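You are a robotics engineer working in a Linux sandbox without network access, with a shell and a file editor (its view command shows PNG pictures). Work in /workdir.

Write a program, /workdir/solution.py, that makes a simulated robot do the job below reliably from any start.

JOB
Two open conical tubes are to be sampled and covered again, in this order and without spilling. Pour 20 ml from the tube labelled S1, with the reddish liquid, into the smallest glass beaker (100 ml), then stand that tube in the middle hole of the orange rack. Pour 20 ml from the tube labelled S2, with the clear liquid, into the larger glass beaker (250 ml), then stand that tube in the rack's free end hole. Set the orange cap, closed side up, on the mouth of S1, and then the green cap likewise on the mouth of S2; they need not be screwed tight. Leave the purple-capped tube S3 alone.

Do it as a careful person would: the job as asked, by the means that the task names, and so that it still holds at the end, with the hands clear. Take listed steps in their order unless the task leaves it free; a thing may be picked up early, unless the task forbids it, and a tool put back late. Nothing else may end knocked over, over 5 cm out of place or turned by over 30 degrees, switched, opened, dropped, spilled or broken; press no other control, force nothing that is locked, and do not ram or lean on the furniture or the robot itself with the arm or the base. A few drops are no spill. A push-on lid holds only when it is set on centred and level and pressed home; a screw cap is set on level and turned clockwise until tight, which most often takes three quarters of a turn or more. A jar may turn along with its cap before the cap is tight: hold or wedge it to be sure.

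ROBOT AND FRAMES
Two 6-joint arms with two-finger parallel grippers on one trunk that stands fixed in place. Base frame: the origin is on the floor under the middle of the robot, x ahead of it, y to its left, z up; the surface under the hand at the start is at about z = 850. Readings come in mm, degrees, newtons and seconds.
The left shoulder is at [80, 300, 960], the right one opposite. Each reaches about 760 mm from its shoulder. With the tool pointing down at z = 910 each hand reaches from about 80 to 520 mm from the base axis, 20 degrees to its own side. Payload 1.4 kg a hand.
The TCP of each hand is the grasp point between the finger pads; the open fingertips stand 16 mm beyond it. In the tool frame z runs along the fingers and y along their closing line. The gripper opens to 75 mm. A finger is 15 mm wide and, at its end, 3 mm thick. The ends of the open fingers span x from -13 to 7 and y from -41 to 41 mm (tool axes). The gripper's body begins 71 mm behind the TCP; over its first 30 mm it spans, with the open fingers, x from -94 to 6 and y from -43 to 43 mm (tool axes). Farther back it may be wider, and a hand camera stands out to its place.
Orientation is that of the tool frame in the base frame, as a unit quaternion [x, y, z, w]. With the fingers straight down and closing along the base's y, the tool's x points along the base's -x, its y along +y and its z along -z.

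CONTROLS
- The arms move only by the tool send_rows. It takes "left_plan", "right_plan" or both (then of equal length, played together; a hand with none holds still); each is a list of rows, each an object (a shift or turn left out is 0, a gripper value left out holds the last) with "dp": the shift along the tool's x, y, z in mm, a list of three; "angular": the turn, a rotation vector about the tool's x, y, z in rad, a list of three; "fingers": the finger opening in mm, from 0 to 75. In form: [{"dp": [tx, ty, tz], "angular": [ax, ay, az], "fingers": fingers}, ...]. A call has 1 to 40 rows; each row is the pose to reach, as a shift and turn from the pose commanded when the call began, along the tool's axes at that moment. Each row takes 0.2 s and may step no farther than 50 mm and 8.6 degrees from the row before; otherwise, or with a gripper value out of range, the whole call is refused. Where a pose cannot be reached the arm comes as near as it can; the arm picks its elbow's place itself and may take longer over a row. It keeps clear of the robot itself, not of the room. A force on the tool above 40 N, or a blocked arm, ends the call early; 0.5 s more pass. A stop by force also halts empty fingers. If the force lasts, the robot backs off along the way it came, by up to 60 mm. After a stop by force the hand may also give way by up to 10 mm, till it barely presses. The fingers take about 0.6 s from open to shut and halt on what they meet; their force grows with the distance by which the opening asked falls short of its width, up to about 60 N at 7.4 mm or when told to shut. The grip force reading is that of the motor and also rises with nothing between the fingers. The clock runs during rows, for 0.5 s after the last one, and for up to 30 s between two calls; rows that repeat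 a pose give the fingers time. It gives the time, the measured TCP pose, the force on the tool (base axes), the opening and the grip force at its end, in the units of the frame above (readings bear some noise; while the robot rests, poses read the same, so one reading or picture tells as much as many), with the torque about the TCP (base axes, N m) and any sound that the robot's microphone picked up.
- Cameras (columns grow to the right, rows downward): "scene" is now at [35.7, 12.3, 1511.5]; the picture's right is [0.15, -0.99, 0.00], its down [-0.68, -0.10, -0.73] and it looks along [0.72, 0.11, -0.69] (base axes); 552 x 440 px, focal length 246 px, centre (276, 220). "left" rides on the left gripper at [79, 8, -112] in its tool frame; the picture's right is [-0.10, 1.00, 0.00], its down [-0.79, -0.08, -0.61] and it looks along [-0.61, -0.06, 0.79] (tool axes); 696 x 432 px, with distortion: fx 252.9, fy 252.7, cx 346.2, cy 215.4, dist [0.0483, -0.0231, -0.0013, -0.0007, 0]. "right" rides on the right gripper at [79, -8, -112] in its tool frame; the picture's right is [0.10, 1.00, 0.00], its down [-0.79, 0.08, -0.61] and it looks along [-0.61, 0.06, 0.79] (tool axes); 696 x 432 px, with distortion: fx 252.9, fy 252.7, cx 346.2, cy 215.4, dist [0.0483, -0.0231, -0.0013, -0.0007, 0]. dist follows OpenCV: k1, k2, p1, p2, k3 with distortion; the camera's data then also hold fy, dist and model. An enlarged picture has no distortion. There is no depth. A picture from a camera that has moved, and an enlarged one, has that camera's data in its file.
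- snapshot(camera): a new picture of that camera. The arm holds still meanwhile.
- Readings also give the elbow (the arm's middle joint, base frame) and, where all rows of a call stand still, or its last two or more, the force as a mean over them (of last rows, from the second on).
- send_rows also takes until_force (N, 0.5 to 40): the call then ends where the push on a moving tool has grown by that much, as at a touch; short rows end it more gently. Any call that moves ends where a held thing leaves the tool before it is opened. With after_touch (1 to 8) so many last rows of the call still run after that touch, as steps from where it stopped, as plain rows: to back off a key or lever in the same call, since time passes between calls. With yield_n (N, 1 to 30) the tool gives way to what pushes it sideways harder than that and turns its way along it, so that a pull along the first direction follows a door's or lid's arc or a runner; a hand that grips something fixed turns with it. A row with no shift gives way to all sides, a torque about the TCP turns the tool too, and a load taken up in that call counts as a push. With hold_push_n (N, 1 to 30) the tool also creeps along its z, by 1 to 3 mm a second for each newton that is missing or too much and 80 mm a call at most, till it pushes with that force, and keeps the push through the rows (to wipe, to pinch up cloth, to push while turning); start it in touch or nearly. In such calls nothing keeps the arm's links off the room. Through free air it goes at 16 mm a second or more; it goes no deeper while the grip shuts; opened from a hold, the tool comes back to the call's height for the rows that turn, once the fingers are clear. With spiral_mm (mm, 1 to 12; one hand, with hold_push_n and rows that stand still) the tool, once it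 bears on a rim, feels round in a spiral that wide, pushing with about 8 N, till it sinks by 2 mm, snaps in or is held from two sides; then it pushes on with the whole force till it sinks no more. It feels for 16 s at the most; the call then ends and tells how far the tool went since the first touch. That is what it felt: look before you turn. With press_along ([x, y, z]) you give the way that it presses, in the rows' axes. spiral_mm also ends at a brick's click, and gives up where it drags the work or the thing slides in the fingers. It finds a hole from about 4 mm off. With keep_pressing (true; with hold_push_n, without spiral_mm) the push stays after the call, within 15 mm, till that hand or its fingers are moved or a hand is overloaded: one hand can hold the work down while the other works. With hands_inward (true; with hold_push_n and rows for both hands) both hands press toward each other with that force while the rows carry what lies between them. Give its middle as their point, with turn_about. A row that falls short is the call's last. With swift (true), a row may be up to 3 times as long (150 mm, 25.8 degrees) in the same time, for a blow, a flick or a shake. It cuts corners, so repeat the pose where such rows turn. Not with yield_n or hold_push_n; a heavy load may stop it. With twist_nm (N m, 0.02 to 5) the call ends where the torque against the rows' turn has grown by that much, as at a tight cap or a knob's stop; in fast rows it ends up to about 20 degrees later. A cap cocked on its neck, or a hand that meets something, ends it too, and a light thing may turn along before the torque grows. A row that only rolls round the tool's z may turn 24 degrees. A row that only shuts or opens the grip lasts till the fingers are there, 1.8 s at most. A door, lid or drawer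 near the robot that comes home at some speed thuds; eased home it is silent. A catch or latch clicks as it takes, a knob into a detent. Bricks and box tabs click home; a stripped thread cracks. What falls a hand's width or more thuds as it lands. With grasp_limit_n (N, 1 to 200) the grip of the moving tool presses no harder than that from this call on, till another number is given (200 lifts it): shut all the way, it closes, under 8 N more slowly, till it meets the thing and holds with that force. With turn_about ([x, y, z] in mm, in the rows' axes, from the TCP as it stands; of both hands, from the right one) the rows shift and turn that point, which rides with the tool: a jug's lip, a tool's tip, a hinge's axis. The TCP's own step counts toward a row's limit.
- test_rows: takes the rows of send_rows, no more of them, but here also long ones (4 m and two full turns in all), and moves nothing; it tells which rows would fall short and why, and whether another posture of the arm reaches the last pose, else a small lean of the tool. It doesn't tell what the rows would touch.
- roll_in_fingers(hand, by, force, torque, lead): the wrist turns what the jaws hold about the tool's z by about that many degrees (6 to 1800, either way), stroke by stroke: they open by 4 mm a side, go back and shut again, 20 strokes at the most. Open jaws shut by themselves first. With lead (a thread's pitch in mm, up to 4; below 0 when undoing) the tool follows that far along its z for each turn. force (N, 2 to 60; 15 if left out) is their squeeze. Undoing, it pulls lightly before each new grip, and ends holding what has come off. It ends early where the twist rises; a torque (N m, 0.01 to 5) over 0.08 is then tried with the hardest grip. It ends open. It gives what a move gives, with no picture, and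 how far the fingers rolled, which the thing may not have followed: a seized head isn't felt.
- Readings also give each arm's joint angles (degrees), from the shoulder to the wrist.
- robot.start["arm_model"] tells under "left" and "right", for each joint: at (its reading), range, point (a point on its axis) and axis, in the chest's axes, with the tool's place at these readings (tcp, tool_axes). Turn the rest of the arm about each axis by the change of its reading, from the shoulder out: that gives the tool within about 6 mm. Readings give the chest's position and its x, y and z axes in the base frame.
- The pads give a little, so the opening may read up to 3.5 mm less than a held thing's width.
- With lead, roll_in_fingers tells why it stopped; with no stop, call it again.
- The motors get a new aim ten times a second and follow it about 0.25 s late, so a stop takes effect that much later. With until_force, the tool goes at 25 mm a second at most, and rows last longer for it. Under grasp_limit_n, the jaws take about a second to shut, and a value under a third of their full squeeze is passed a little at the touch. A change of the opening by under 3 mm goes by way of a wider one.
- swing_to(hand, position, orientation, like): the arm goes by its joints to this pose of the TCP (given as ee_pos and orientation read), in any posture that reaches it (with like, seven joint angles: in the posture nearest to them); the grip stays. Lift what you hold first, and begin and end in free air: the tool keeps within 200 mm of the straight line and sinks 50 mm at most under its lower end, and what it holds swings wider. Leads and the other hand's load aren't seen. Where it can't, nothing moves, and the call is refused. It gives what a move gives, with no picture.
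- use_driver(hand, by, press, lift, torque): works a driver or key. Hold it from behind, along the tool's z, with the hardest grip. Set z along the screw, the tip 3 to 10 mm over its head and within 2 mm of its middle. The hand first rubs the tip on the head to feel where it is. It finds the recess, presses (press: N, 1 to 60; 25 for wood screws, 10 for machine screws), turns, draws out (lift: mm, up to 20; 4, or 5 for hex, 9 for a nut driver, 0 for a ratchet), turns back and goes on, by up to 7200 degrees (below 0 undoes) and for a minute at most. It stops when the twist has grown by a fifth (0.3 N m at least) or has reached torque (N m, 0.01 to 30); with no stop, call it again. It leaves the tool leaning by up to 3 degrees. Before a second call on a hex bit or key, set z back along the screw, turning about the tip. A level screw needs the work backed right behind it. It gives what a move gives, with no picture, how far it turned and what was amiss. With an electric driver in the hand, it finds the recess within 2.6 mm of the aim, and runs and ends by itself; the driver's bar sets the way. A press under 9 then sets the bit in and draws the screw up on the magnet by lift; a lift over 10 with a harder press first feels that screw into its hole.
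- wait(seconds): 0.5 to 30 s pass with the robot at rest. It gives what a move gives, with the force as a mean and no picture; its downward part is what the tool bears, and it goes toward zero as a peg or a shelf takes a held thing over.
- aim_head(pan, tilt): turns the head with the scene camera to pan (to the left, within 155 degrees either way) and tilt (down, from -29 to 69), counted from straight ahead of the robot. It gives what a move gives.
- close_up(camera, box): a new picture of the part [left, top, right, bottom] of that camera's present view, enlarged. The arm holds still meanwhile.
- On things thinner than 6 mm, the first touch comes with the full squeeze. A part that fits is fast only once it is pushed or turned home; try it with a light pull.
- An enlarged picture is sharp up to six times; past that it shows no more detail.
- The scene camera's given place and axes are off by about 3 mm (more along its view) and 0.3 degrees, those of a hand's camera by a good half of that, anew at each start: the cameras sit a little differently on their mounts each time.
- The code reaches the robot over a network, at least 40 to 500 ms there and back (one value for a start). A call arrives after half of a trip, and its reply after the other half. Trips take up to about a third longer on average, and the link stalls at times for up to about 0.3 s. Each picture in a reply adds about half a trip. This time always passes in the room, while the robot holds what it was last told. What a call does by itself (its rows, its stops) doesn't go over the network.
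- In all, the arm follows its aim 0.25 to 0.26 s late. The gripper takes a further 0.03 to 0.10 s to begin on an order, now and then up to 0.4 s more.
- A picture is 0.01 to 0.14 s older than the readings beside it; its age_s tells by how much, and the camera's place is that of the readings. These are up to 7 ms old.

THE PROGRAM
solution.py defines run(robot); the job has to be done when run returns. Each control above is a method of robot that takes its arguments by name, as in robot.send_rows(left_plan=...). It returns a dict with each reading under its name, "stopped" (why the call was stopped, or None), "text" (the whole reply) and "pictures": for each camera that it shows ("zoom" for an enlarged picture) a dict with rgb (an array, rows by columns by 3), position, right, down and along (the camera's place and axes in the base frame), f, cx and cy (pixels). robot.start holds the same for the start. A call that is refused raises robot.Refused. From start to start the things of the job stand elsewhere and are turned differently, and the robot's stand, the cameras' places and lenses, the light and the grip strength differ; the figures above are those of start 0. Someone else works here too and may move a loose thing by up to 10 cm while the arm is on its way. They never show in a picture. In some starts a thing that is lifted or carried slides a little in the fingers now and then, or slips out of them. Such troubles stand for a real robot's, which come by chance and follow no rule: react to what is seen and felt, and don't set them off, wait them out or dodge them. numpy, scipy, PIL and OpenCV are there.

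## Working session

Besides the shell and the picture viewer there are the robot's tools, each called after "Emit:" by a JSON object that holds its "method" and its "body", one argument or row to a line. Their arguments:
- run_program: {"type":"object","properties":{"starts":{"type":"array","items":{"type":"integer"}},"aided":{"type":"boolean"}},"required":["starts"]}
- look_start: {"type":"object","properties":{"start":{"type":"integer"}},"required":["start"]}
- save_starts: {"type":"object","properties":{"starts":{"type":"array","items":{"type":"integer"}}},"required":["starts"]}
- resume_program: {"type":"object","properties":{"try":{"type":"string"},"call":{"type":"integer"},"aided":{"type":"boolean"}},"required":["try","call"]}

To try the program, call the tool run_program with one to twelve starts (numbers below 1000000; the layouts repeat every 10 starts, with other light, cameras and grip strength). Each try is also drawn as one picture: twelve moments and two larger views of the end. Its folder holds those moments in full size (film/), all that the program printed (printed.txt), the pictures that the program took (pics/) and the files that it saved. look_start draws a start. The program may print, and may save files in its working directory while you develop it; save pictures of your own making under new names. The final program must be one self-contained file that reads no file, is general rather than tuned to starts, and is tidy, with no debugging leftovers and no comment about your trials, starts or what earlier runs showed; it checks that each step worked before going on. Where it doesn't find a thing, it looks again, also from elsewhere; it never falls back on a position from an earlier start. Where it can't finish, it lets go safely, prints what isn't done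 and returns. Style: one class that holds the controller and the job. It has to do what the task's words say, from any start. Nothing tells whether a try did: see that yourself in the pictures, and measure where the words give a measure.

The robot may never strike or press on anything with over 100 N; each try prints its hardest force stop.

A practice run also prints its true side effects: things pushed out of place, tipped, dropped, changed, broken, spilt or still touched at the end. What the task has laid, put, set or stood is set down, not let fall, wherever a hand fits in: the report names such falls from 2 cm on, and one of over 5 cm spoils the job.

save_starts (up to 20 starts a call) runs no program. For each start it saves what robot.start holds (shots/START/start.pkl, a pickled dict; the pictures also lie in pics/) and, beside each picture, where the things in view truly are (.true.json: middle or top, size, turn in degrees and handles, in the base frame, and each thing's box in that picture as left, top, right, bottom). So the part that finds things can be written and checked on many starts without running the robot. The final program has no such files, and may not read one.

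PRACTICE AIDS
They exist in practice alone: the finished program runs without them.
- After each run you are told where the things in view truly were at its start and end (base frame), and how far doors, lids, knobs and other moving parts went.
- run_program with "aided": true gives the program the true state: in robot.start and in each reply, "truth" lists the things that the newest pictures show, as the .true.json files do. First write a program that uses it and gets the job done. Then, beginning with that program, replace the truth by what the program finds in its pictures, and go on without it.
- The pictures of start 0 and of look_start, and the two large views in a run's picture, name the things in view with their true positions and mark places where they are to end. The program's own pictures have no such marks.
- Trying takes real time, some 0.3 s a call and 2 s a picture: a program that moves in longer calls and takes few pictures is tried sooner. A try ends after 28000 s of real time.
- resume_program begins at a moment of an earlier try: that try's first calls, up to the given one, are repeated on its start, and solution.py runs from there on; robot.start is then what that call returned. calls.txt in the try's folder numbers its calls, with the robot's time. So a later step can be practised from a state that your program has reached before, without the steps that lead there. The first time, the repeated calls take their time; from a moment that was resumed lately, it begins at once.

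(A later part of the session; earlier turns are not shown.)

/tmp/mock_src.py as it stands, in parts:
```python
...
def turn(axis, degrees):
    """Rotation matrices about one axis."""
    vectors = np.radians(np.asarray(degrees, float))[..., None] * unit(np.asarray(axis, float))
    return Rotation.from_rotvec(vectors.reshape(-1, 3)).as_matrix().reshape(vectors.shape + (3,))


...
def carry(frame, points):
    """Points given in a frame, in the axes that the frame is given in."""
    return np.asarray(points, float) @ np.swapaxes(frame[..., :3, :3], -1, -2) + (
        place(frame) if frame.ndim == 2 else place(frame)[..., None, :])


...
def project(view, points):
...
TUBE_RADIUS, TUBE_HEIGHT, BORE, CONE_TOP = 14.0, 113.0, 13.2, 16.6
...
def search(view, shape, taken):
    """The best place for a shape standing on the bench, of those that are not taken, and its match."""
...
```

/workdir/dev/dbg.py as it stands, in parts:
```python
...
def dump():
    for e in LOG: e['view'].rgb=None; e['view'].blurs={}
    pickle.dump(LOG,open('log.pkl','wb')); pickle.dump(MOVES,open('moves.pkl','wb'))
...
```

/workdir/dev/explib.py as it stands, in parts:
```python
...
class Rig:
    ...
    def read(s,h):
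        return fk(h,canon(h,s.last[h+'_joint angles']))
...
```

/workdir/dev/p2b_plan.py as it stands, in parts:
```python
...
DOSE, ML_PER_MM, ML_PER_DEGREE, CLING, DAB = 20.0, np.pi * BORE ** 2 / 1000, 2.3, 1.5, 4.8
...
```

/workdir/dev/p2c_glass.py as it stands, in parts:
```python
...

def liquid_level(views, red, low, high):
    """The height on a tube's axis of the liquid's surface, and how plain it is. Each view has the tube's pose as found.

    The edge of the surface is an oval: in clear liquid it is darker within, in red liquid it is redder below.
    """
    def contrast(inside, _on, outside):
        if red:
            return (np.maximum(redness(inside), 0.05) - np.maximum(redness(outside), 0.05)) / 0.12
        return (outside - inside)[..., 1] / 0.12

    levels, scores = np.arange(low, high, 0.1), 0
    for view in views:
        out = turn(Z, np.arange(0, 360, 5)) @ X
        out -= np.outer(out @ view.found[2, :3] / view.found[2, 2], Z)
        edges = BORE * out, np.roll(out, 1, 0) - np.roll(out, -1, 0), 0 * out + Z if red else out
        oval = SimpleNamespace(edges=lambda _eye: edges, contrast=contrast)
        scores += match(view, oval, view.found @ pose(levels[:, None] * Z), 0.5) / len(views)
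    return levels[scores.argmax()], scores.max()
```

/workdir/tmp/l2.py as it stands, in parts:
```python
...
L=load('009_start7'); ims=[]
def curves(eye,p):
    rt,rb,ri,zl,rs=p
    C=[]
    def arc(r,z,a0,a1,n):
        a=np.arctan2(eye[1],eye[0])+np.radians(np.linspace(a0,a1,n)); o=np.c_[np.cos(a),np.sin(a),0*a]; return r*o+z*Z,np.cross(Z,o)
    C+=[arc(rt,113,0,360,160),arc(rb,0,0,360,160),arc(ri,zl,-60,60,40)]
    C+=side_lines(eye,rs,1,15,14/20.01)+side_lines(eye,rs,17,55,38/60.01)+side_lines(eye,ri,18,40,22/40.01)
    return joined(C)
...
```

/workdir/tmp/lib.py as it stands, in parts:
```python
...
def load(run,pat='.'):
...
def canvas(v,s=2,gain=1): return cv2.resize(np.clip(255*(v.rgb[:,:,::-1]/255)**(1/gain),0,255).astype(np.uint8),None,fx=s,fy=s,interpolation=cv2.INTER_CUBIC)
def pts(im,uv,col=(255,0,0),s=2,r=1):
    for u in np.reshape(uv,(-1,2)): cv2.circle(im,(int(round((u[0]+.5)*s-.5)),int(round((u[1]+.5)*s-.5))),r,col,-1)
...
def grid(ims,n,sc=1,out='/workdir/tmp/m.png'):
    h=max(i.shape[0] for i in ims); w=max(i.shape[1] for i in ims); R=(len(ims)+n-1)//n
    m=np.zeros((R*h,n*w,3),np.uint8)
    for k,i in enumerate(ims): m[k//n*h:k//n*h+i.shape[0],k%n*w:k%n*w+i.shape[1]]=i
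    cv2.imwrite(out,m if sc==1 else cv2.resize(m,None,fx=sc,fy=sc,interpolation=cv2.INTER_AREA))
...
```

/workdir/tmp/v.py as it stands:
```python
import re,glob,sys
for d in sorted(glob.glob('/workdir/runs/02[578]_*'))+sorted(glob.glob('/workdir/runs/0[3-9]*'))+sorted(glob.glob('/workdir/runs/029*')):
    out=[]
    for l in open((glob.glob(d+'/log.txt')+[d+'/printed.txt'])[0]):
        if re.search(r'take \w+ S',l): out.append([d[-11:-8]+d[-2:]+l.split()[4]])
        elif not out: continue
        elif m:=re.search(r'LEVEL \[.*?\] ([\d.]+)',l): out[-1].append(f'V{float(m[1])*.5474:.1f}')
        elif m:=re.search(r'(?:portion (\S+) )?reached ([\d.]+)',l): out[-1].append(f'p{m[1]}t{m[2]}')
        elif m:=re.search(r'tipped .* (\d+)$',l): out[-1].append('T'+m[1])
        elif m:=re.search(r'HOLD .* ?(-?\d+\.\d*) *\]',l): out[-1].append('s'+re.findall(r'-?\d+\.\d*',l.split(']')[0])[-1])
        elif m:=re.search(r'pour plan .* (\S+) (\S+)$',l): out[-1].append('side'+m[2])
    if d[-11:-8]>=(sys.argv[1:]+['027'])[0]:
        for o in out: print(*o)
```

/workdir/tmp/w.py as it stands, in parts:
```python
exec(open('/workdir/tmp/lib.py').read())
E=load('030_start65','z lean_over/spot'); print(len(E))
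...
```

Emit:
{"method": "run_program", "body": {
  "starts": [74,75,76,77,78,79]
}}

```text
start 74: the program ran to its end; ended at 747 s after 360 calls; force stops 0; side effects: none; picture: runs/033_start74/film.png
truly, at the start (base frame, mm): sample tube middle [563.0, -251.0, 906.0], turned -30.0 degrees; beaker middle [461.0, -235.0, 886.0], turned 64.0 degrees; tube rack hole 3 top [380.0, -50.0, 854.0], turned -90.0 degrees; sample tube middle [496.0, 83.0, 906.0], turned -119.0 degrees; beaker middle [542.0, -28.0, 898.0], turned -7.0 degrees; tube rack hole 1 top [380.0, 34.0, 854.0], turned -90.0 degrees; tube cap middle [410.0, 130.0, 856.0], turned -90.0 degrees; tube cap middle [430.0, 200.0, 856.0], turned -90.0 degrees; sample tube middle [380.0, -134.0, 910.0], turned -90.0 degrees; tube cap middle [380.0, -134.0, 964.0], turned -90.0 degrees; tube rack middle [380.0, -50.0, 877.0], turned -90.0 degrees; tip drawer middle [525.0, 450.0, 716.0], slid to 0.0 (shut 0.0, open 380.0); pipette stand middle [690.0, 450.0, 959.0], turned -90.0 degrees; hand pipette middle [690.0, 450.0, 985.0], turned -90.0 degrees; sponge middle [700.0, -290.0, 866.0]; tube drawer middle [521.0, 450.0, 539.0], slid to 0.0 (shut 0.0, open 380.0)
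truly, at the end (base frame, mm): sample tube middle [386.0, -52.0, 910.0], turned -20.0 degrees; beaker middle [461.0, -235.0, 886.0], turned 64.0 degrees; tube rack hole 3 top [387.0, -54.0, 854.0], turned -91.0 degrees; sample tube middle [389.0, 30.0, 910.0], turned -127.0 degrees; beaker middle [542.0, -28.0, 898.0], turned -7.0 degrees; tube rack hole 1 top [388.0, 30.0, 854.0], turned -91.0 degrees; tube cap middle [386.0, -52.0, 968.0], turned -68.0 degrees; tube cap middle [389.0, 30.0, 968.0], turned -115.0 degrees; tube cap middle [385.0, -138.0, 964.0], turned -91.0 degrees; sample tube middle [385.0, -138.0, 910.0], turned -91.0 degrees; tube rack middle [387.0, -54.0, 877.0], turned -91.0 degrees; lab cleaner bottle trigger middle [693.0, -395.0, 1030.0], turned to -0.0 degrees (shut 0.0, open 20.0); pipette plunger middle [690.0, 450.0, 1096.0], slid to -0.0 (shut 0.0, open 14.0); hand pipette middle [690.0, 450.0, 985.0], turned -90.0 degrees; pipette stand middle [690.0, 450.0, 959.0], turned -90.0 degrees; lab cleaner bottle middle [720.0, -410.0, 962.0], turned -30.0 degrees
truly, parts that move: tip drawer slides from 0 (shut) to 380 (open) mm: 0 at the start, 0 to 0 on the way, 0 at the end; tube drawer slides from 0 (shut) to 380 (open) mm: 0 at the start, 0 to 0 on the way, 0 at the end; lab cleaner bottle trigger turns from 0 (shut) to 20 (open) degrees: -0 at the start, -0 to -0 on the way, -0 at the end; dial turns from 0 (shut) to 355 (open) degrees: 0 at the start, 0 to 0 on the way, 0 at the end; pipette plunger slides from 0 (shut) to 14 (open) mm: -0 at the start, -0 to -0 on the way, -0 at the end; vortex speed dial turns from 0 (shut) to 120 (open) degrees: 0 at the start, 0 to 0 on the way, 0 at the end; heater switch turns from 0 (shut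) to 24 (open) degrees: -0 at the start, -0 to -0 on the way, -0 at the end
20.6 ml of S1 are in the small beaker.
19.5 ml of S2 are in the large beaker.
Both tubes are sampled, in the rack and covered.

start 75: the program ran to its end; ended at 604 s after 380 calls; force stops 0; side effects: none; picture: runs/033_start75/film.png
truly, at the start (base frame, mm): sample tube middle [488.0, -225.0, 906.0], turned 49.0 degrees; beaker middle [651.0, -93.0, 886.0], turned 39.0 degrees; tube rack hole 3 top [430.0, 50.0, 854.0], turned -90.0 degrees; sample tube middle [642.0, 151.0, 906.0], turned -173.0 degrees; beaker middle [546.0, 86.0, 898.0], turned 39.0 degrees; tube rack hole 1 top [430.0, 134.0, 854.0], turned -90.0 degrees; tube cap middle [460.0, 230.0, 856.0], turned -90.0 degrees; tube cap middle [480.0, 300.0, 856.0], turned -90.0 degrees; tube rack middle [430.0, 50.0, 877.0], turned -90.0 degrees; sample tube middle [430.0, -34.0, 910.0], turned -90.0 degrees; tube cap middle [430.0, -34.0, 964.0], turned -90.0 degrees; tip drawer middle [575.0, 550.0, 716.0], slid to 0.0 (shut 0.0, open 380.0); pipette stand middle [740.0, 550.0, 959.0], turned -90.0 degrees; hand pipette middle [740.0, 550.0, 985.0], turned -90.0 degrees
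truly, at the end (base frame, mm): sample tube middle [435.0, 49.0, 910.0], turned 52.0 degrees; beaker middle [651.0, -93.0, 886.0], turned 39.0 degrees; tube rack hole 3 top [435.0, 48.0, 854.0], turned -91.0 degrees; sample tube middle [437.0, 133.0, 910.0], turned -132.0 degrees; beaker middle [546.0, 86.0, 898.0], turned 39.0 degrees; tube rack hole 1 top [437.0, 132.0, 854.0], turned -91.0 degrees; tube cap middle [435.0, 49.0, 968.0], turned -55.0 degrees; tube cap middle [437.0, 133.0, 968.0], turned -115.0 degrees; tube cap middle [433.0, -36.0, 964.0], turned -91.0 degrees; sample tube middle [433.0, -36.0, 910.0], turned -91.0 degrees; tube rack middle [435.0, 48.0, 877.0], turned -91.0 degrees; lab cleaner bottle trigger middle [743.0, -295.0, 1030.0], turned to -0.0 degrees (shut 0.0, open 20.0); pipette plunger middle [740.0, 550.0, 1096.0], slid to -0.0 (shut 0.0, open 14.0); hand pipette middle [740.0, 550.0, 985.0], turned -90.0 degrees; lab cleaner bottle middle [770.0, -310.0, 962.0], turned -30.0 degrees
truly, parts that move: tip drawer slides from 0 (shut) to 380 (open) mm: 0 at the start, 0 to 0 on the way, 0 at the end; pipette plunger slides from 0 (shut) to 14 (open) mm: -0 at the start, -0 to -0 on the way, -0 at the end; lab cleaner bottle trigger turns from 0 (shut) to 20 (open) degrees: -0 at the start, -0 to -0 on the way, -0 at the end; dial turns from 0 (shut) to 355 (open) degrees: 0 at the start, 0 to 0 on the way, 0 at the end; balance switch turns from 0 (shut) to 24 (open) degrees: -0 at the start, -0 to -0 on the way, -0 at the end; heater dial turns from 0 (shut) to 140 (open) degrees: 0 at the start, 0 to 0 on the way, 0 at the end; vortex switch turns from 0 (shut) to 24 (open) degrees: -0 at the start, -0 to -0 on the way, -0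 at the end; vortex speed dial turns from 0 (shut) to 120 (open) degrees: 0 at the start, 0 to 0 on the way, 0 at the end
18.8 ml of S1 are in the small beaker.
19.6 ml of S2 are in the large beaker.
Both tubes are sampled, in the rack and covered.

start 76: the program ran to its end; ended at 619 s after 379 calls; force stops 0; side effects: none; picture: runs/033_start76/film.png
truly, at the start (base frame, mm): sample tube middle [483.0, -123.0, 906.0], turned -26.0 degrees; beaker middle [631.0, -116.0, 886.0], turned -65.0 degrees; tube rack hole 3 top [430.0, 50.0, 854.0], turned -90.0 degrees; sample tube middle [530.0, 113.0, 906.0], turned 170.0 degrees; beaker middle [658.0, 185.0, 898.0], turned 34.0 degrees; tube rack hole 1 top [430.0, 134.0, 854.0], turned -90.0 degrees; tube cap middle [460.0, 230.0, 856.0], turned -90.0 degrees; tube cap middle [480.0, 300.0, 856.0], turned -90.0 degrees; tube rack middle [430.0, 50.0, 877.0], turned -90.0 degrees; sample tube middle [430.0, -34.0, 910.0], turned -90.0 degrees; tube cap middle [430.0, -34.0, 964.0], turned -90.0 degrees; tip drawer middle [575.0, 550.0, 716.0], slid to 0.0 (shut 0.0, open 380.0); sponge middle [750.0, -190.0, 866.0]; lab cleaner bottle trigger middle [743.0, -295.0, 1030.0], turned to -0.0 degrees (shut 0.0, open 20.0); lab cleaner bottle middle [770.0, -310.0, 962.0], turned -30.0 degrees; pipette stand middle [740.0, 550.0, 959.0], turned -90.0 degrees
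truly, at the end (base frame, mm): sample tube middle [433.0, 52.0, 910.0], turned -27.0 degrees; beaker middle [631.0, -116.0, 886.0], turned -65.0 degrees; tube rack hole 3 top [434.0, 50.0, 854.0], turned -91.0 degrees; sample tube middle [437.0, 132.0, 910.0], turned -169.0 degrees; beaker middle [658.0, 185.0, 898.0], turned 34.0 degrees; tube rack hole 1 top [436.0, 134.0, 854.0], turned -91.0 degrees; tube cap middle [433.0, 52.0, 968.0], turned -57.0 degrees; tube cap middle [437.0, 132.0, 968.0], turned -115.0 degrees; tube cap middle [432.0, -34.0, 964.0], turned -91.0 degrees; sample tube middle [432.0, -34.0, 910.0], turned -91.0 degrees; tube rack middle [434.0, 50.0, 877.0], turned -91.0 degrees; lab cleaner bottle trigger middle [743.0, -295.0, 1030.0], turned to -0.0 degrees (shut 0.0, open 20.0); lab cleaner bottle middle [770.0, -310.0, 962.0], turned -30.0 degrees; pipette plunger middle [740.0, 550.0, 1096.0], slid to -0.0 (shut 0.0, open 14.0); hand pipette middle [740.0, 550.0, 985.0], turned -90.0 degrees
truly, parts that move: tip drawer slides from 0 (shut) to 380 (open) mm: 0 at the start, 0 to 0 on the way, 0 at the end; lab cleaner bottle trigger turns from 0 (shut) to 20 (open) degrees: -0 at the start, -0 to -0 on the way, -0 at the end; dial turns from 0 (shut) to 355 (open) degrees: 0 at the start, 0 to 0 on the way, 0 at the end; pipette plunger slides from 0 (shut) to 14 (open) mm: -0 at the start, -0 to -0 on the way, -0 at the end; heater switch turns from 0 (shut) to 24 (open) degrees: -0 at the start, -0 to -0 on the way, -0 at the end; vortex switch turns from 0 (shut) to 24 (open) degrees: -0 at the start, -0 to -0 on the way, -0 at the end; vortex speed dial turns from 0 (shut) to 120 (open) degrees: 0 at the start, 0 to 0 on the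 way, 0 at the end; tube drawer slides from 0 (shut) to 380 (open) mm: 0 at the start, 0 to 0 on the way, 0 at the end
19.7 ml of S1 are in the small beaker.
19.3 ml of S2 are in the large beaker.
Both tubes are sampled, in the rack and covered.

start 77: the program ran to its end; ended at 707 s after 410 calls; force stops 0; side effects: none; picture: runs/033_start77/film.png
truly, at the start (base frame, mm): sample tube middle [531.0, -212.0, 906.0], turned 173.0 degrees; beaker middle [589.0, -108.0, 886.0], turned -177.0 degrees; tube rack hole 3 top [430.0, 0.0, 854.0], turned -90.0 degrees; sample tube middle [541.0, 204.0, 906.0], turned -24.0 degrees; beaker middle [651.0, 91.0, 898.0], turned -77.0 degrees; tube rack hole 1 top [430.0, 84.0, 854.0], turned -90.0 degrees; tube cap middle [460.0, 180.0, 856.0], turned -90.0 degrees; tube cap middle [480.0, 250.0, 856.0], turned -90.0 degrees; sample tube middle [430.0, -84.0, 910.0], turned -90.0 degrees; tube cap middle [430.0, -84.0, 964.0], turned -90.0 degrees; tube rack middle [430.0, 0.0, 877.0], turned -90.0 degrees; tip drawer middle [575.0, 500.0, 716.0], slid to 0.0 (shut 0.0, open 380.0); sponge middle [750.0, -240.0, 866.0]; lab cleaner bottle trigger middle [743.0, -345.0, 1030.0], turned to -0.0 degrees (shut 0.0, open 20.0); lab cleaner bottle middle [770.0, -360.0, 962.0], turned -30.0 degrees; pipette stand middle [740.0, 500.0, 959.0], turned -90.0 degrees
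truly, at the end (base frame, mm): sample tube middle [434.0, -1.0, 910.0], turned -152.0 degrees; beaker middle [589.0, -108.0, 886.0], turned -177.0 degrees; tube rack hole 3 top [435.0, -2.0, 854.0], turned -91.0 degrees; sample tube middle [437.0, 81.0, 910.0], turned -29.0 degrees; beaker middle [651.0, 91.0, 898.0], turned -77.0 degrees; tube rack hole 1 top [436.0, 82.0, 854.0], turned -91.0 degrees; tube cap middle [434.0, -1.0, 968.0], turned -61.0 degrees; tube cap middle [437.0, 81.0, 968.0], turned -111.0 degrees; tube cap middle [433.0, -86.0, 964.0], turned -91.0 degrees; sample tube middle [433.0, -86.0, 910.0], turned -91.0 degrees; tube rack middle [435.0, -2.0, 877.0], turned -91.0 degrees; lab cleaner bottle trigger middle [743.0, -345.0, 1030.0], turned to -0.0 degrees (shut 0.0, open 20.0); pipette plunger middle [740.0, 500.0, 1096.0], slid to -0.0 (shut 0.0, open 14.0); hand pipette middle [740.0, 500.0, 985.0], turned -90.0 degrees; tip drawer middle [575.0, 500.0, 716.0], slid to 0.0 (shut 0.0, open 380.0)
truly, parts that move: tip drawer slides from 0 (shut) to 380 (open) mm: 0 at the start, 0 to 0 on the way, 0 at the end; lab cleaner bottle trigger turns from 0 (shut) to 20 (open) degrees: -0 at the start, -0 to -0 on the way, -0 at the end; dial turns from 0 (shut) to 355 (open) degrees: 0 at the start, 0 to 0 on the way, 0 at the end; pipette plunger slides from 0 (shut) to 14 (open) mm: -0 at the start, -0 to -0 on the way, -0 at the end; heater dial turns from 0 (shut) to 140 (open) degrees: 0 at the start, 0 to 0 on the way, 0 at the end; vortex switch turns from 0 (shut) to 24 (open) degrees: -0 at the start, -0 to -0 on the way, -0 at the end; vortex speed dial turns from 0 (shut) to 120 (open) degrees: 0 at the start, 0 to 0 on the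 way, 0 at the end; heater switch turns from 0 (shut) to 24 (open) degrees: -0 at the start, -0 to -0 on the way, -0 at the end
18.8 ml of S1 are in the small beaker.
20.1 ml of S2 are in the large beaker.
Both tubes are sampled, in the rack and covered.

start 78: the program ran to its end; ended at 668 s after 379 calls; force stops 0; side effects: none; picture: runs/033_start78/film.png
truly, at the start (base frame, mm): sample tube middle [606.0, -105.0, 906.0], turned -58.0 degrees; beaker middle [518.0, -110.0, 886.0], turned 108.0 degrees; tube rack hole 3 top [430.0, 50.0, 854.0], turned -90.0 degrees; sample tube middle [545.0, 182.0, 906.0], turned 98.0 degrees; beaker middle [537.0, 71.0, 898.0], turned 24.0 degrees; tube rack hole 1 top [430.0, 134.0, 854.0], turned -90.0 degrees; tube cap middle [460.0, 230.0, 856.0], turned -90.0 degrees; tube cap middle [480.0, 300.0, 856.0], turned -90.0 degrees; tube rack middle [430.0, 50.0, 877.0], turned -90.0 degrees; sample tube middle [430.0, -34.0, 910.0], turned -90.0 degrees; tube cap middle [430.0, -34.0, 964.0], turned -90.0 degrees; tip drawer middle [575.0, 550.0, 716.0], slid to 0.0 (shut 0.0, open 380.0); sponge middle [750.0, -190.0, 866.0]; lab cleaner bottle trigger middle [743.0, -295.0, 1030.0], turned to -0.0 degrees (shut 0.0, open 20.0); lab cleaner bottle middle [770.0, -310.0, 962.0], turned -30.0 degrees; pipette stand middle [740.0, 550.0, 959.0], turned -90.0 degrees
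truly, at the end (base frame, mm): sample tube middle [433.0, 51.0, 910.0], turned -57.0 degrees; beaker middle [518.0, -110.0, 886.0], turned 108.0 degrees; tube rack hole 3 top [434.0, 50.0, 854.0], turned -91.0 degrees; sample tube middle [437.0, 134.0, 910.0], turned 90.0 degrees; beaker middle [610.0, 64.0, 898.0], turned 22.0 degrees; tube rack hole 1 top [436.0, 134.0, 854.0], turned -91.0 degrees; tube cap middle [433.0, 51.0, 968.0], turned -57.0 degrees; tube cap middle [437.0, 134.0, 968.0], turned -114.0 degrees; tube cap middle [432.0, -34.0, 964.0], turned -91.0 degrees; sample tube middle [432.0, -34.0, 910.0], turned -91.0 degrees; tube rack middle [434.0, 50.0, 877.0], turned -91.0 degrees; lab cleaner bottle trigger middle [743.0, -295.0, 1030.0], turned to -0.0 degrees (shut 0.0, open 20.0); pipette plunger middle [740.0, 550.0, 1096.0], slid to -0.0 (shut 0.0, open 14.0); hand pipette middle [740.0, 550.0, 985.0], turned -90.0 degrees
truly, parts that move: tip drawer slides from 0 (shut) to 380 (open) mm: 0 at the start, 0 to 0 on the way, 0 at the end; lab cleaner bottle trigger turns from 0 (shut) to 20 (open) degrees: -0 at the start, -0 to -0 on the way, -0 at the end; dial turns from 0 (shut) to 355 (open) degrees: 0 at the start, 0 to 0 on the way, 0 at the end; pipette plunger slides from 0 (shut) to 14 (open) mm: -0 at the start, -0 to -0 on the way, -0 at the end; vortex switch turns from 0 (shut) to 24 (open) degrees: -0 at the start, -0 to -0 on the way, -0 at the end; vortex speed dial turns from 0 (shut) to 120 (open) degrees: 0 at the start, 0 to 0 on the way, 0 at the end; heater switch turns from 0 (shut) to 24 (open) degrees: -0 at the start, -0 to -0 on the way, -0 at the end; tube drawer slides from 0 (shut) to 380 (open) mm: 0 at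 the start, 0 to 0 on the way, 0 at the end
19.9 ml of S1 are in the small beaker.
20.3 ml of S2 are in the large beaker.
Both tubes are sampled, in the rack and covered.

start 79: the program ran to its end; ended at 705 s after 381 calls; force stops 0; side effects: none; picture: runs/033_start79/film.png
truly, at the start (base frame, mm): sample tube middle [525.0, -283.0, 906.0], turned 69.0 degrees; beaker middle [481.0, -207.0, 886.0], turned -80.0 degrees; tube rack hole 3 top [430.0, 0.0, 854.0], turned -90.0 degrees; sample tube middle [636.0, 156.0, 906.0], turned 80.0 degrees; beaker middle [588.0, 59.0, 898.0], turned 151.0 degrees; tube rack hole 1 top [430.0, 84.0, 854.0], turned -90.0 degrees; tube cap middle [460.0, 180.0, 856.0], turned -90.0 degrees; tube cap middle [480.0, 250.0, 856.0], turned -90.0 degrees; tube rack middle [430.0, 0.0, 877.0], turned -90.0 degrees; tip drawer middle [575.0, 500.0, 716.0], slid to 0.0 (shut 0.0, open 380.0); sample tube middle [430.0, -84.0, 910.0], turned -90.0 degrees; tube cap middle [430.0, -84.0, 964.0], turned -90.0 degrees; pipette stand middle [740.0, 500.0, 959.0], turned -90.0 degrees; hand pipette middle [740.0, 500.0, 985.0], turned -90.0 degrees; tube drawer middle [571.0, 500.0, 539.0], slid to 0.0 (shut 0.0, open 380.0)
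truly, at the end (base frame, mm): sample tube middle [435.0, 0.0, 910.0], turned 18.0 degrees; beaker middle [481.0, -207.0, 886.0], turned -80.0 degrees; tube rack hole 3 top [434.0, 0.0, 854.0], turned -92.0 degrees; sample tube middle [436.0, 85.0, 911.0], turned 89.0 degrees; beaker middle [588.0, 59.0, 898.0], turned 151.0 degrees; tube rack hole 1 top [436.0, 84.0, 854.0], turned -92.0 degrees; tube cap middle [435.0, 0.0, 968.0], turned -60.0 degrees; tube cap middle [436.0, 85.0, 969.0], turned -112.0 degrees; tube cap middle [432.0, -84.0, 964.0], turned -92.0 degrees; sample tube middle [432.0, -84.0, 910.0], turned -92.0 degrees; lab cleaner bottle trigger middle [743.0, -345.0, 1030.0], turned to -0.0 degrees (shut 0.0, open 20.0); tube rack middle [434.0, 0.0, 877.0], turned -92.0 degrees; pipette plunger middle [740.0, 500.0, 1096.0], slid to -0.0 (shut 0.0, open 14.0); hand pipette middle [740.0, 500.0, 985.0], turned -90.0 degrees; tip drawer middle [575.0, 500.0, 716.0], slid to 0.0 (shut 0.0, open 380.0); lab cleaner bottle middle [770.0, -360.0, 962.0], turned -30.0 degrees
truly, parts that move: tip drawer slides from 0 (shut) to 380 (open) mm: 0 at the start, 0 to 0 on the way, 0 at the end; tube drawer slides from 0 (shut) to 380 (open) mm: 0 at the start, 0 to 0 on the way, 0 at the end; lab cleaner bottle trigger turns from 0 (shut) to 20 (open) degrees: -0 at the start, -0 to -0 on the way, -0 at the end; pipette plunger slides from 0 (shut) to 14 (open) mm: -0 at the start, -0 to -0 on the way, -0 at the end; dial turns from 0 (shut) to 355 (open) degrees: 0 at the start, 0 to 0 on the way, 0 at the end; vortex switch turns from 0 (shut) to 24 (open) degrees: -0 at the start, -0 to -0 on the way, -0 at the end; vortex speed dial turns from 0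 (shut) to 120 (open) degrees: 0 at the start, 0 to 0 on the way, 0 at the end; heater switch turns from 0 (shut) to 24 (open) degrees: -0 at the start, -0 to -0 on the way, -0 at the end
19.2 ml of S1 are in the small beaker.
19.9 ml of S2 are in the large beaker.
Both tubes are sampled, in the rack and covered.
```

```bash
cd /workdir; python3 tmp/v.py 033; grep -E "TROUBLE|False|lean_over|spot|hunt" runs/033_*/log.txt | cut -c10- | grep -v "spot [lr] \(S\|orange\|green\)" | head -30
```

```text
03374S1 V36.6 s-0.6 side-48 p14.0t81.3 s-0.6 V22.9 p4.5t83.2 s-0.7 V17.7 p0.8t83.6 s-0.8 V15.9
03374S2 V41.6 s1. side-56 p14.0t78.9 s0.4 V30.4 p6.2t81.0 s0.1 V25.6 p2.8t82.1 s0.1 V22.1
03375S1 V36.2 s-2.2 side56 p14.0t81.2 s-2.2 V23.5 p5.1t83.0 s-3.8 V23.4 side-56 p5.0t83.0 s-3.8 V17.4
03375S2 V41.5 s-0.4 side-48 p14.0t79.2 s-2.7 V32.1 p7.4t80.8 s-2.7 V25.9 p3.1t82.1 s-2.7 V21.9
03376S1 V36.3 s-1.4 side-48 p14.0t81.1 s-1.6 V20.4 p2.8t82.3 s-1.4 V16.6
03376S2 V41.3 s-1.9 side-48 p14.0t79.2 s-1.9 V28.9 p5.3t81.2 s-1.7 V24.2 p2.0t82.1 s-1.7 V22.7 p0.9t82.5 s-1.6 V22.0
03377S1 V36.2 s0.5 side-56 p14.0t81.2 s-0.7 V23.2 side48 p4.9t83.1 s-2.9 V23.0 p4.8t83.3 s-4.5 V19.7 p2.4t83.7 s-4.4 V17.8 p1.1t84.2 s-4.5 V17.4
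03377S2 V41.2 s-0.6 side-56 p14.0t79.0 s-1.8 V30.9 p6.8t81.1 s-0.6 V25.2 p2.8t82.3 s-2.8 V21.1
03378S1 V36.2 s-0.3 side48 p14.0t81.5 s-0.5 V24.2 p5.6t83.8 s-0.5 V19.0 p1.9t84.6 s-0.6 V16.4
03378S2 V41.4 s-0.3 side-48 p14.0t78.9 s-0.4 V30.9 p6.6t81.6 s-0.5 V23.4 p1.4t82.2 s-0.5 V22.9 p1.0t82.6 s-0.5 V21.2
03379S1 V36.0 s-0.7 side48 p14.0t81.3 s-0.5 V22.2 p4.3t83.3 s-3.7 V16.8
03379S2 V41.2 s-0.8 side-56 p14.0t78.9 s-1.5 V31.4 p7.1t81.4 s-1.5 V25.2 p2.8t82.6 s-1.4 V21.3
start75/log.txt:104 71 spot r small beaker 0.46 d [-2.9 -6.8]
start76/log.txt:109 72 spot r small beaker 0.48 d [-7.6  3.2]
start77/log.txt:187 106 spot r small beaker 0.24 d [-0.3 -0.4]
start77/log.txt:249 130 spot r small beaker 0.23 d [-0.2 -0.2]
```

View /workdir/runs/033_start78/film.png

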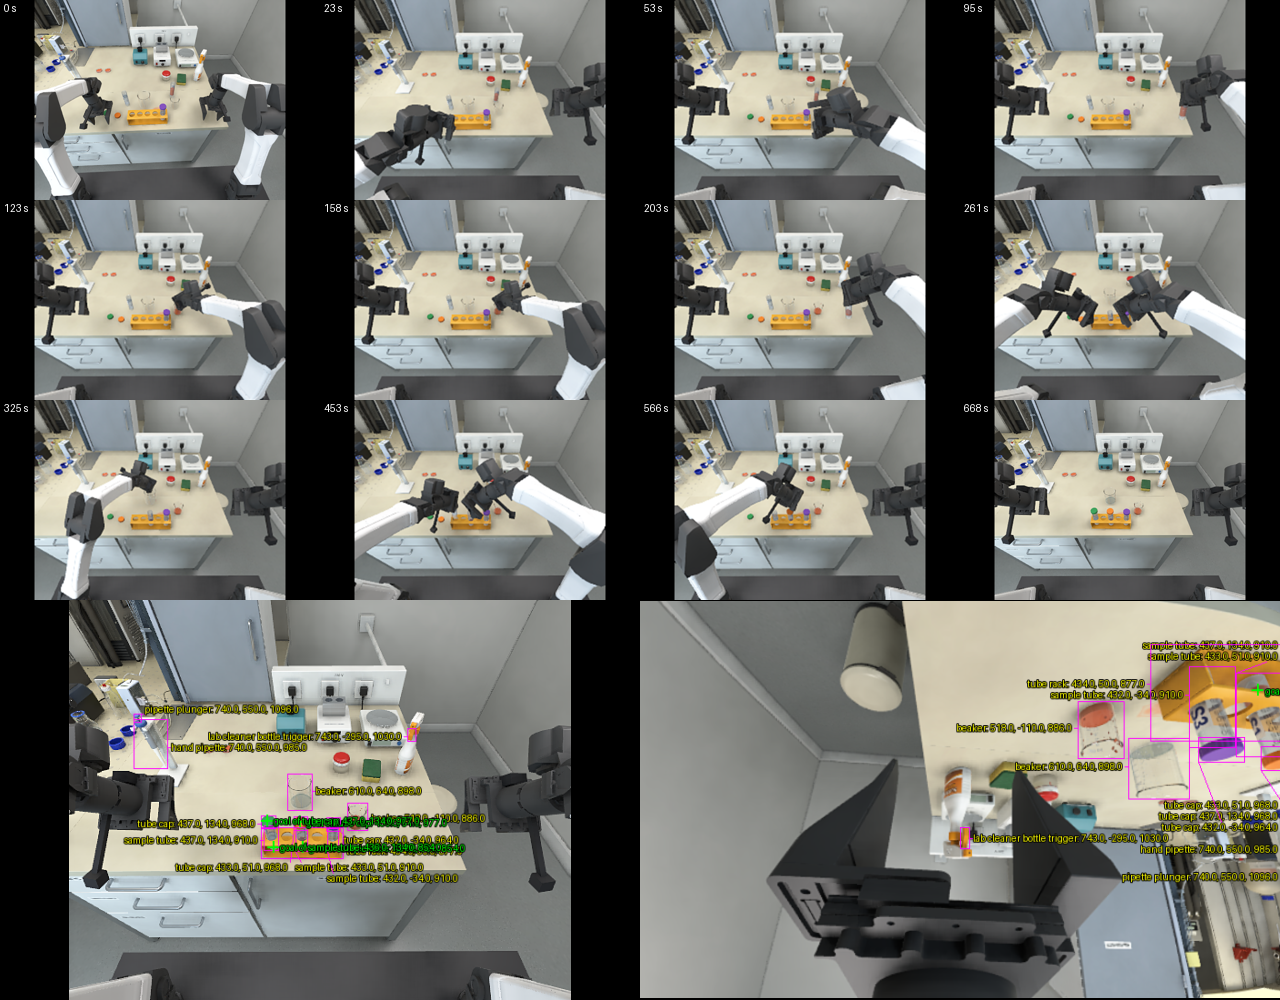

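```bash
cd /workdir && cat > tmp/margins.py <<'EOF'
import pickle,glob,re,sys,collections
import numpy as np
from types import SimpleNamespace
S=collections.defaultdict(list)
for d in sorted(glob.glob('/workdir/runs/0*')):
    n=d.split('/')[-1]
    if n[:3]<sys.argv[1] or not glob.glob(d+'/log.txt') or n[:3] in('030','032'): continue
    tag=n[1:3]+'/'+n.split('start')[1]
    for e in pickle.load(open(d+'/log.pkl','rb')):
        for f in e['fits']:
            t=e['tag'].split('/'); S[('/'.join(t[-2:]),e['cam']=='scene',f['name'])].append((f['score'],f"{tag}:{e['call']}"))
    for l in open(d+'/log.txt'):
        if m:=re.search(r'LEVEL \[(\d+).*?\] ([\d.]+) ([\d.]+) (.*)',l):
            x=[float(a) for a in m[4].split()]; S[('level',0,'')].append((float(m[3]),f'{tag}:{m[1]}')); S[('level -spread',0,'')].append((-np.ptp(x),f'{tag}:{m[1]}'))
        if m:=re.search(r'(pour|pick) plan (?:\D+\[.*?\] )?(-?\d+)',l): S[(m[1]+' plan',0,'')].append((float(m[2]),tag))
for k,v in sorted(S.items(),key=str):
    v.sort(); print(k[0],'scene' if k[1] else '',k[2],len(v),f'med {v[len(v)//2][0]:.2f} low',' '.join(f'{a:.2f}({b})' for a,b in v[:3]))
EOF
python3 tmp/margins.py 029
```

```text
beaker  large beaker 4 med 0.52 low 0.47(31/73:400) 0.48(31/72:379) 0.52(31/71:373)
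beaker  small beaker 4 med 0.45 low 0.38(31/70:377) 0.45(31/71:369) 0.45(31/72:375)
close_in/spot  S1 32 med 0.70 low 0.61(33/76:51) 0.63(33/78:51) 0.63(29/46:51)
close_in/spot  S2 36 med 0.70 low 0.58(31/73:158) 0.59(31/73:168) 0.59(29/63:141)
close_in/spot  green cap 48 med 0.75 low 0.71(31/72:311) 0.72(29/62:296) 0.72(29/64:405)
close_in/spot  orange cap 48 med 0.82 low 0.79(33/78:276) 0.80(29/62:242) 0.80(29/46:295)
dispense/check_hold  ends 250 med 0.80 low 0.72(29/46:181) 0.72(29/46:183) 0.72(29/46:200)
dispense/check_hold scene ends 125 med 0.80 low 0.65(33/76:83) 0.71(29/46:63) 0.72(33/76:95)
hunt/spot scene S1 16 med 0.80 low 0.72(33/78:40) 0.75(33/74:40) 0.76(33/77:40)
hunt/spot scene S2 35 med 0.89 low 0.80(33/75:171) 0.80(33/75:41) 0.81(29/65:41)
hunt/spot scene green cap 33 med 0.71 low 0.64(31/70:45) 0.64(29/46:45) 0.64(29/46:224)
hunt/spot scene large beaker 39 med 0.77 low 0.68(29/46:223) 0.70(33/77:210) 0.70(33/77:43)
hunt/spot scene orange cap 32 med 0.85 low 0.81(31/70:256) 0.81(31/70:44) 0.82(33/78:44)
hunt/spot scene small beaker 35 med 0.73 low 0.63(29/46:114) 0.66(31/70:42) 0.66(33/75:102)
inspect/rack_views  green cap 32 med 0.69 low 0.65(33/78:375) 0.65(33/78:377) 0.67(31/73:385)
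inspect/rack_views  orange cap 32 med 0.86 low 0.81(29/46:337) 0.81(29/46:339) 0.81(33/76:318)
inspect/rack_views  top 64 med 0.97 low 0.94(33/76:141) 0.94(33/76:143) 0.95(29/46:278)
lean_over/spot  large beaker 50 med 0.48 low 0.35(29/63:187) 0.40(29/63:219) 0.40(33/76:217)
lean_over/spot  small beaker 42 med 0.46 low 0.23(33/77:130) 0.24(33/77:106) 0.33(33/77:118)
level -spread   124 med -0.30 low -29.70(29/62:79) -6.90(29/65:169) -2.70(29/63:148)
level   124 med 0.47 low 0.22(29/46:200) 0.22(29/62:79) 0.25(33/77:79)
pick plan   32 med 22.00 low 18.00(29/46) 18.00(29/65) 18.00(33/75)
pour plan   40 med 15.00 low 5.00(29/46) 6.00(33/75) 8.00(29/64)
see_load/rack_views  S1 80 med 0.63 low 0.59(33/76:124) 0.59(33/76:126) 0.59(33/79:126)
see_load/rack_views  S2 84 med 0.70 low 0.60(29/46:246) 0.60(29/46:248) 0.61(33/76:235)
see_load/rack_views  green cap 108 med 0.54 low 0.47(33/76:362) 0.47(33/76:364) 0.48(33/78:362)
see_load/rack_views  orange cap 102 med 0.68 low 0.53(29/62:252) 0.53(29/62:254) 0.59(31/73:303)
see_load/rack_views  top 210 med 0.89 low 0.77(33/75:363) 0.77(33/75:365) 0.77(33/79:364)
```

```bash
cd /workdir && cat > tmp/lev.py <<'EOF'
exec(open('/workdir/tmp/lib.py').read())
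from scipy.signal import find_peaks
import inspect
src=open('/workdir/dev/p2c_glass.py').read(); src=src[src.index('def liquid_level'):].replace('return levels[scores.argmax()], scores.max()','return levels, scores').replace('def liquid_level','def curve'); exec(src)
R=[]
for d in sorted(glob.glob('/workdir/runs/0*')):
    n=d.split('/')[-1]
    if n[:3]<sys.argv[1] or not glob.glob(d+'/log.txt') or n[:3] in('030','032'): continue
    L=[(eval(m[1]),float(m[2])) for l in open(d+'/log.txt') if (m:=re.search(r'LEVEL (\[.*?\]) ([\d.]+)',l))]
    E={e['call']:e for e in load(n,'^('+'|'.join(str(c) for cs,_ in L for c in cs)+') ')}
    for cs,lv in L:
        vs=[E[c]['view'] for c in cs]; first=E[cs[0]]['cam']=='scene'
        red=('S1' in E[cs[0]]['load'].values()) if not first else lv<71
        lo,hi=(30,55) if first else (11,prev+1); prev=lv*ML_PER_MM
        l,s=curve(vs,red,lo/ML_PER_MM,hi/ML_PER_MM); k=s.argmax(); far=abs(l-l[k])>3.5
        R.append((s[k]-s[far].max(),n[1:3]+'/'+n[-2:],cs[0],red,first,round(l[k],1),round(s[k],2),round(l[far][s[far].argmax()],1)))
R.sort()
for r in R[:14]: print(f'{r[0]:.2f}',*r[1:])
for red in (0,1):
  for first in (0,1): print(red,first,np.percentile([r[0] for r in R if r[3]==red and r[4]==first],[0,10,50]))
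EOF
python3 tmp/lev.py 029
```

```text
0.01 29/62 79 True False 49.8 0.22 35.7
0.08 33/76 150 False True 75.5 0.58 83.5
0.10 31/71 78 True False 49.2 0.27 36.1
0.11 31/73 78 True False 47.0 0.27 32.4
0.11 31/70 79 True False 43.9 0.26 34.9
0.12 33/77 79 True False 42.3 0.25 27.0
0.12 29/46 168 False True 75.5 0.62 83.7
0.12 29/46 200 False False 60.1 0.22 39.9
0.12 29/63 148 False True 74.9 0.47 82.3
0.13 29/63 79 True False 45.6 0.3 31.4
0.13 33/77 99 True False 42.0 0.25 27.5
0.13 33/79 40 True True 65.8 0.26 62.3
0.14 31/72 78 True False 41.7 0.29 25.6
0.15 29/65 169 False False 56.1 0.36 72.2
0 0 [0.12 0.29 0.54]
0 1 [0.08 0.12 0.31]
1 0 [0.01 0.12 0.28]
1 1 [0.13 0.19 0.23]
```

```bash
cd /workdir && cat > tmp/w.py <<'EOF'
exec(open('/workdir/tmp/lib.py').read())
ims=[]
for r,c in (('029_start62',79),('031_start71',78),('031_start70',79),('033_start77',79),('029_start46',200),('029_start65',169)):
  for e in load(r,f'^({c}|{c+2}) '):
    v=e['view']; F=v.found; im=canvas(v,1.5)
    out=turn(Z,np.arange(0,360,15))@X; out-=np.outer(out@F[2,:3]/F[2,2],Z)
    pts(im,project(v,carry(F,BORE*out+v.level*Z)),(0,255,0),1.5,1)
    u=project(v,carry(F,40*Z))*1.5; a=int(u[0]); im=im[:,max(0,a-130):a+130][::-1,::-1].copy(); ims.append(im)
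grid(ims,6)
EOF
python3 tmp/w.py
```

```text
(no output)
```

View /workdir/tmp/m.png

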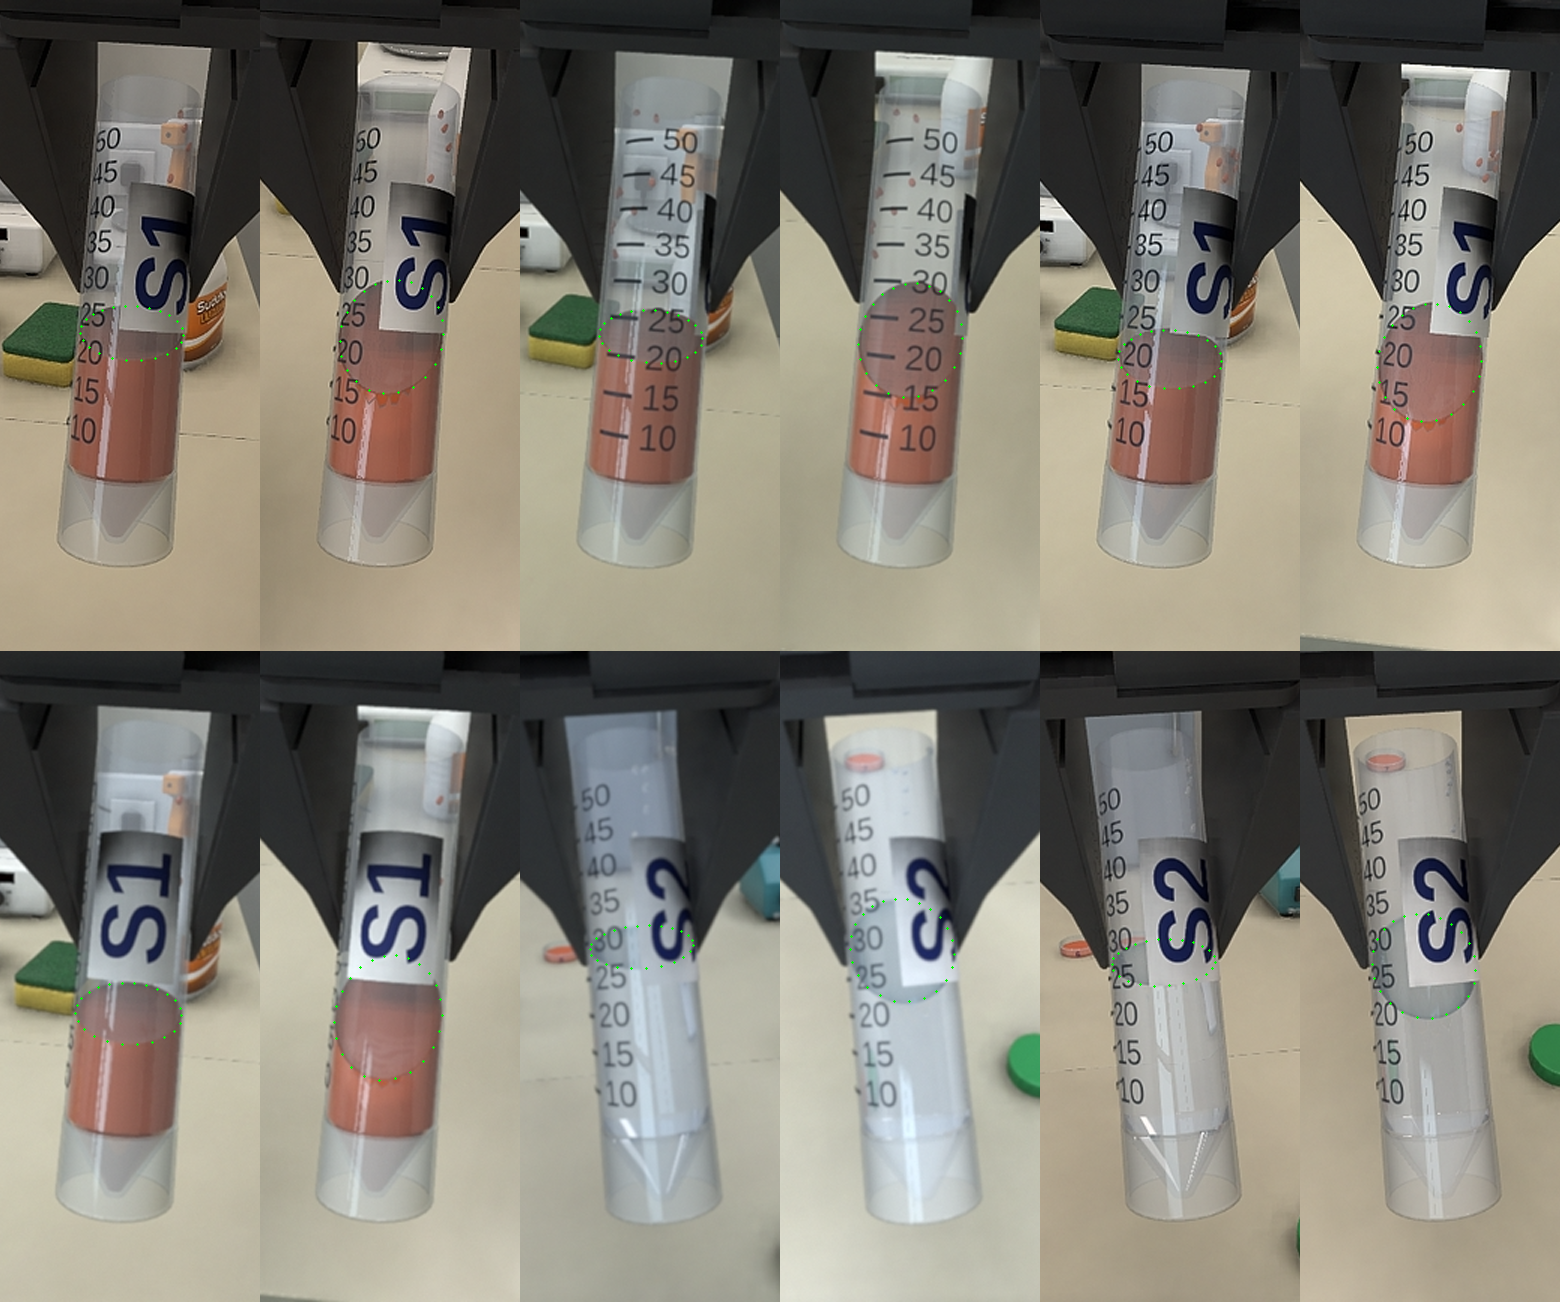

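```bash
cd /workdir && cat > tmp/levdata.py <<'EOF'
exec(open('/workdir/tmp/lib.py').read())
D=[]
for d in sorted(glob.glob('/workdir/runs/0*')):
    n=d.split('/')[-1]
    if n[:3]<'027' or n[:3] in('030','032'): continue
    L=[(eval(m[1]),float(m[2])) for l in open((glob.glob(d+'/log.txt')+[d+'/printed.txt'])[0]) if (m:=re.search(r'LEVEL (\[.*?\]) ([\d.]+)',l))]
    E={e['call']:e for e in load(n,'^('+'|'.join(str(c) for cs,_ in L for c in cs)+') ')}
    for cs,lv in L:
        vs=[E[c]['view'] for c in cs]; first=E[cs[0]]['cam']=='scene'
        red=('S1' in E[cs[0]]['load'].values()) if not first else lv<71
        lo,hi=(30,55) if first else (11,prev+1); prev=lv*ML_PER_MM
        for v in vs: v.rgb=v.rgb.astype(np.uint8)
        D.append(SimpleNamespace(tag=f'{n[1:3]}/{n[-2:]}:{cs[0]}',views=vs,red=red,first=first,lo=lo/ML_PER_MM,hi=hi/ML_PER_MM,level=lv))
pickle.dump(D,open('/tmp/levdata.pkl','wb')); print(len(D))
EOF
python3 tmp/levdata.py; cat > tmp/w.py <<'EOF'
exec(open('/workdir/tmp/lib.py').read())
D={d.tag:d for d in pickle.load(open('/tmp/levdata.pkl','rb'))}; ims=[]
for t in ('33/76:150','29/46:168','29/63:148','33/79:40'):
  for v in D[t].views:
    F=v.found; im=canvas(v,1.5)
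    out=turn(Z,np.arange(0,360,15))@X
    pts(im,project(v,carry(F,BORE*out+v.level*Z)),(0,255,0),1.5,1)
    u=project(v,carry(F,70*Z))*1.5; a,b=u.astype(int); im=im[max(0,b-230):b+230,max(0,a-190):a+190].copy(); ims.append(im)
grid(ims[0::2]+ims[1::2],4)
EOF
python3 tmp/w.py
```

```text
172
```

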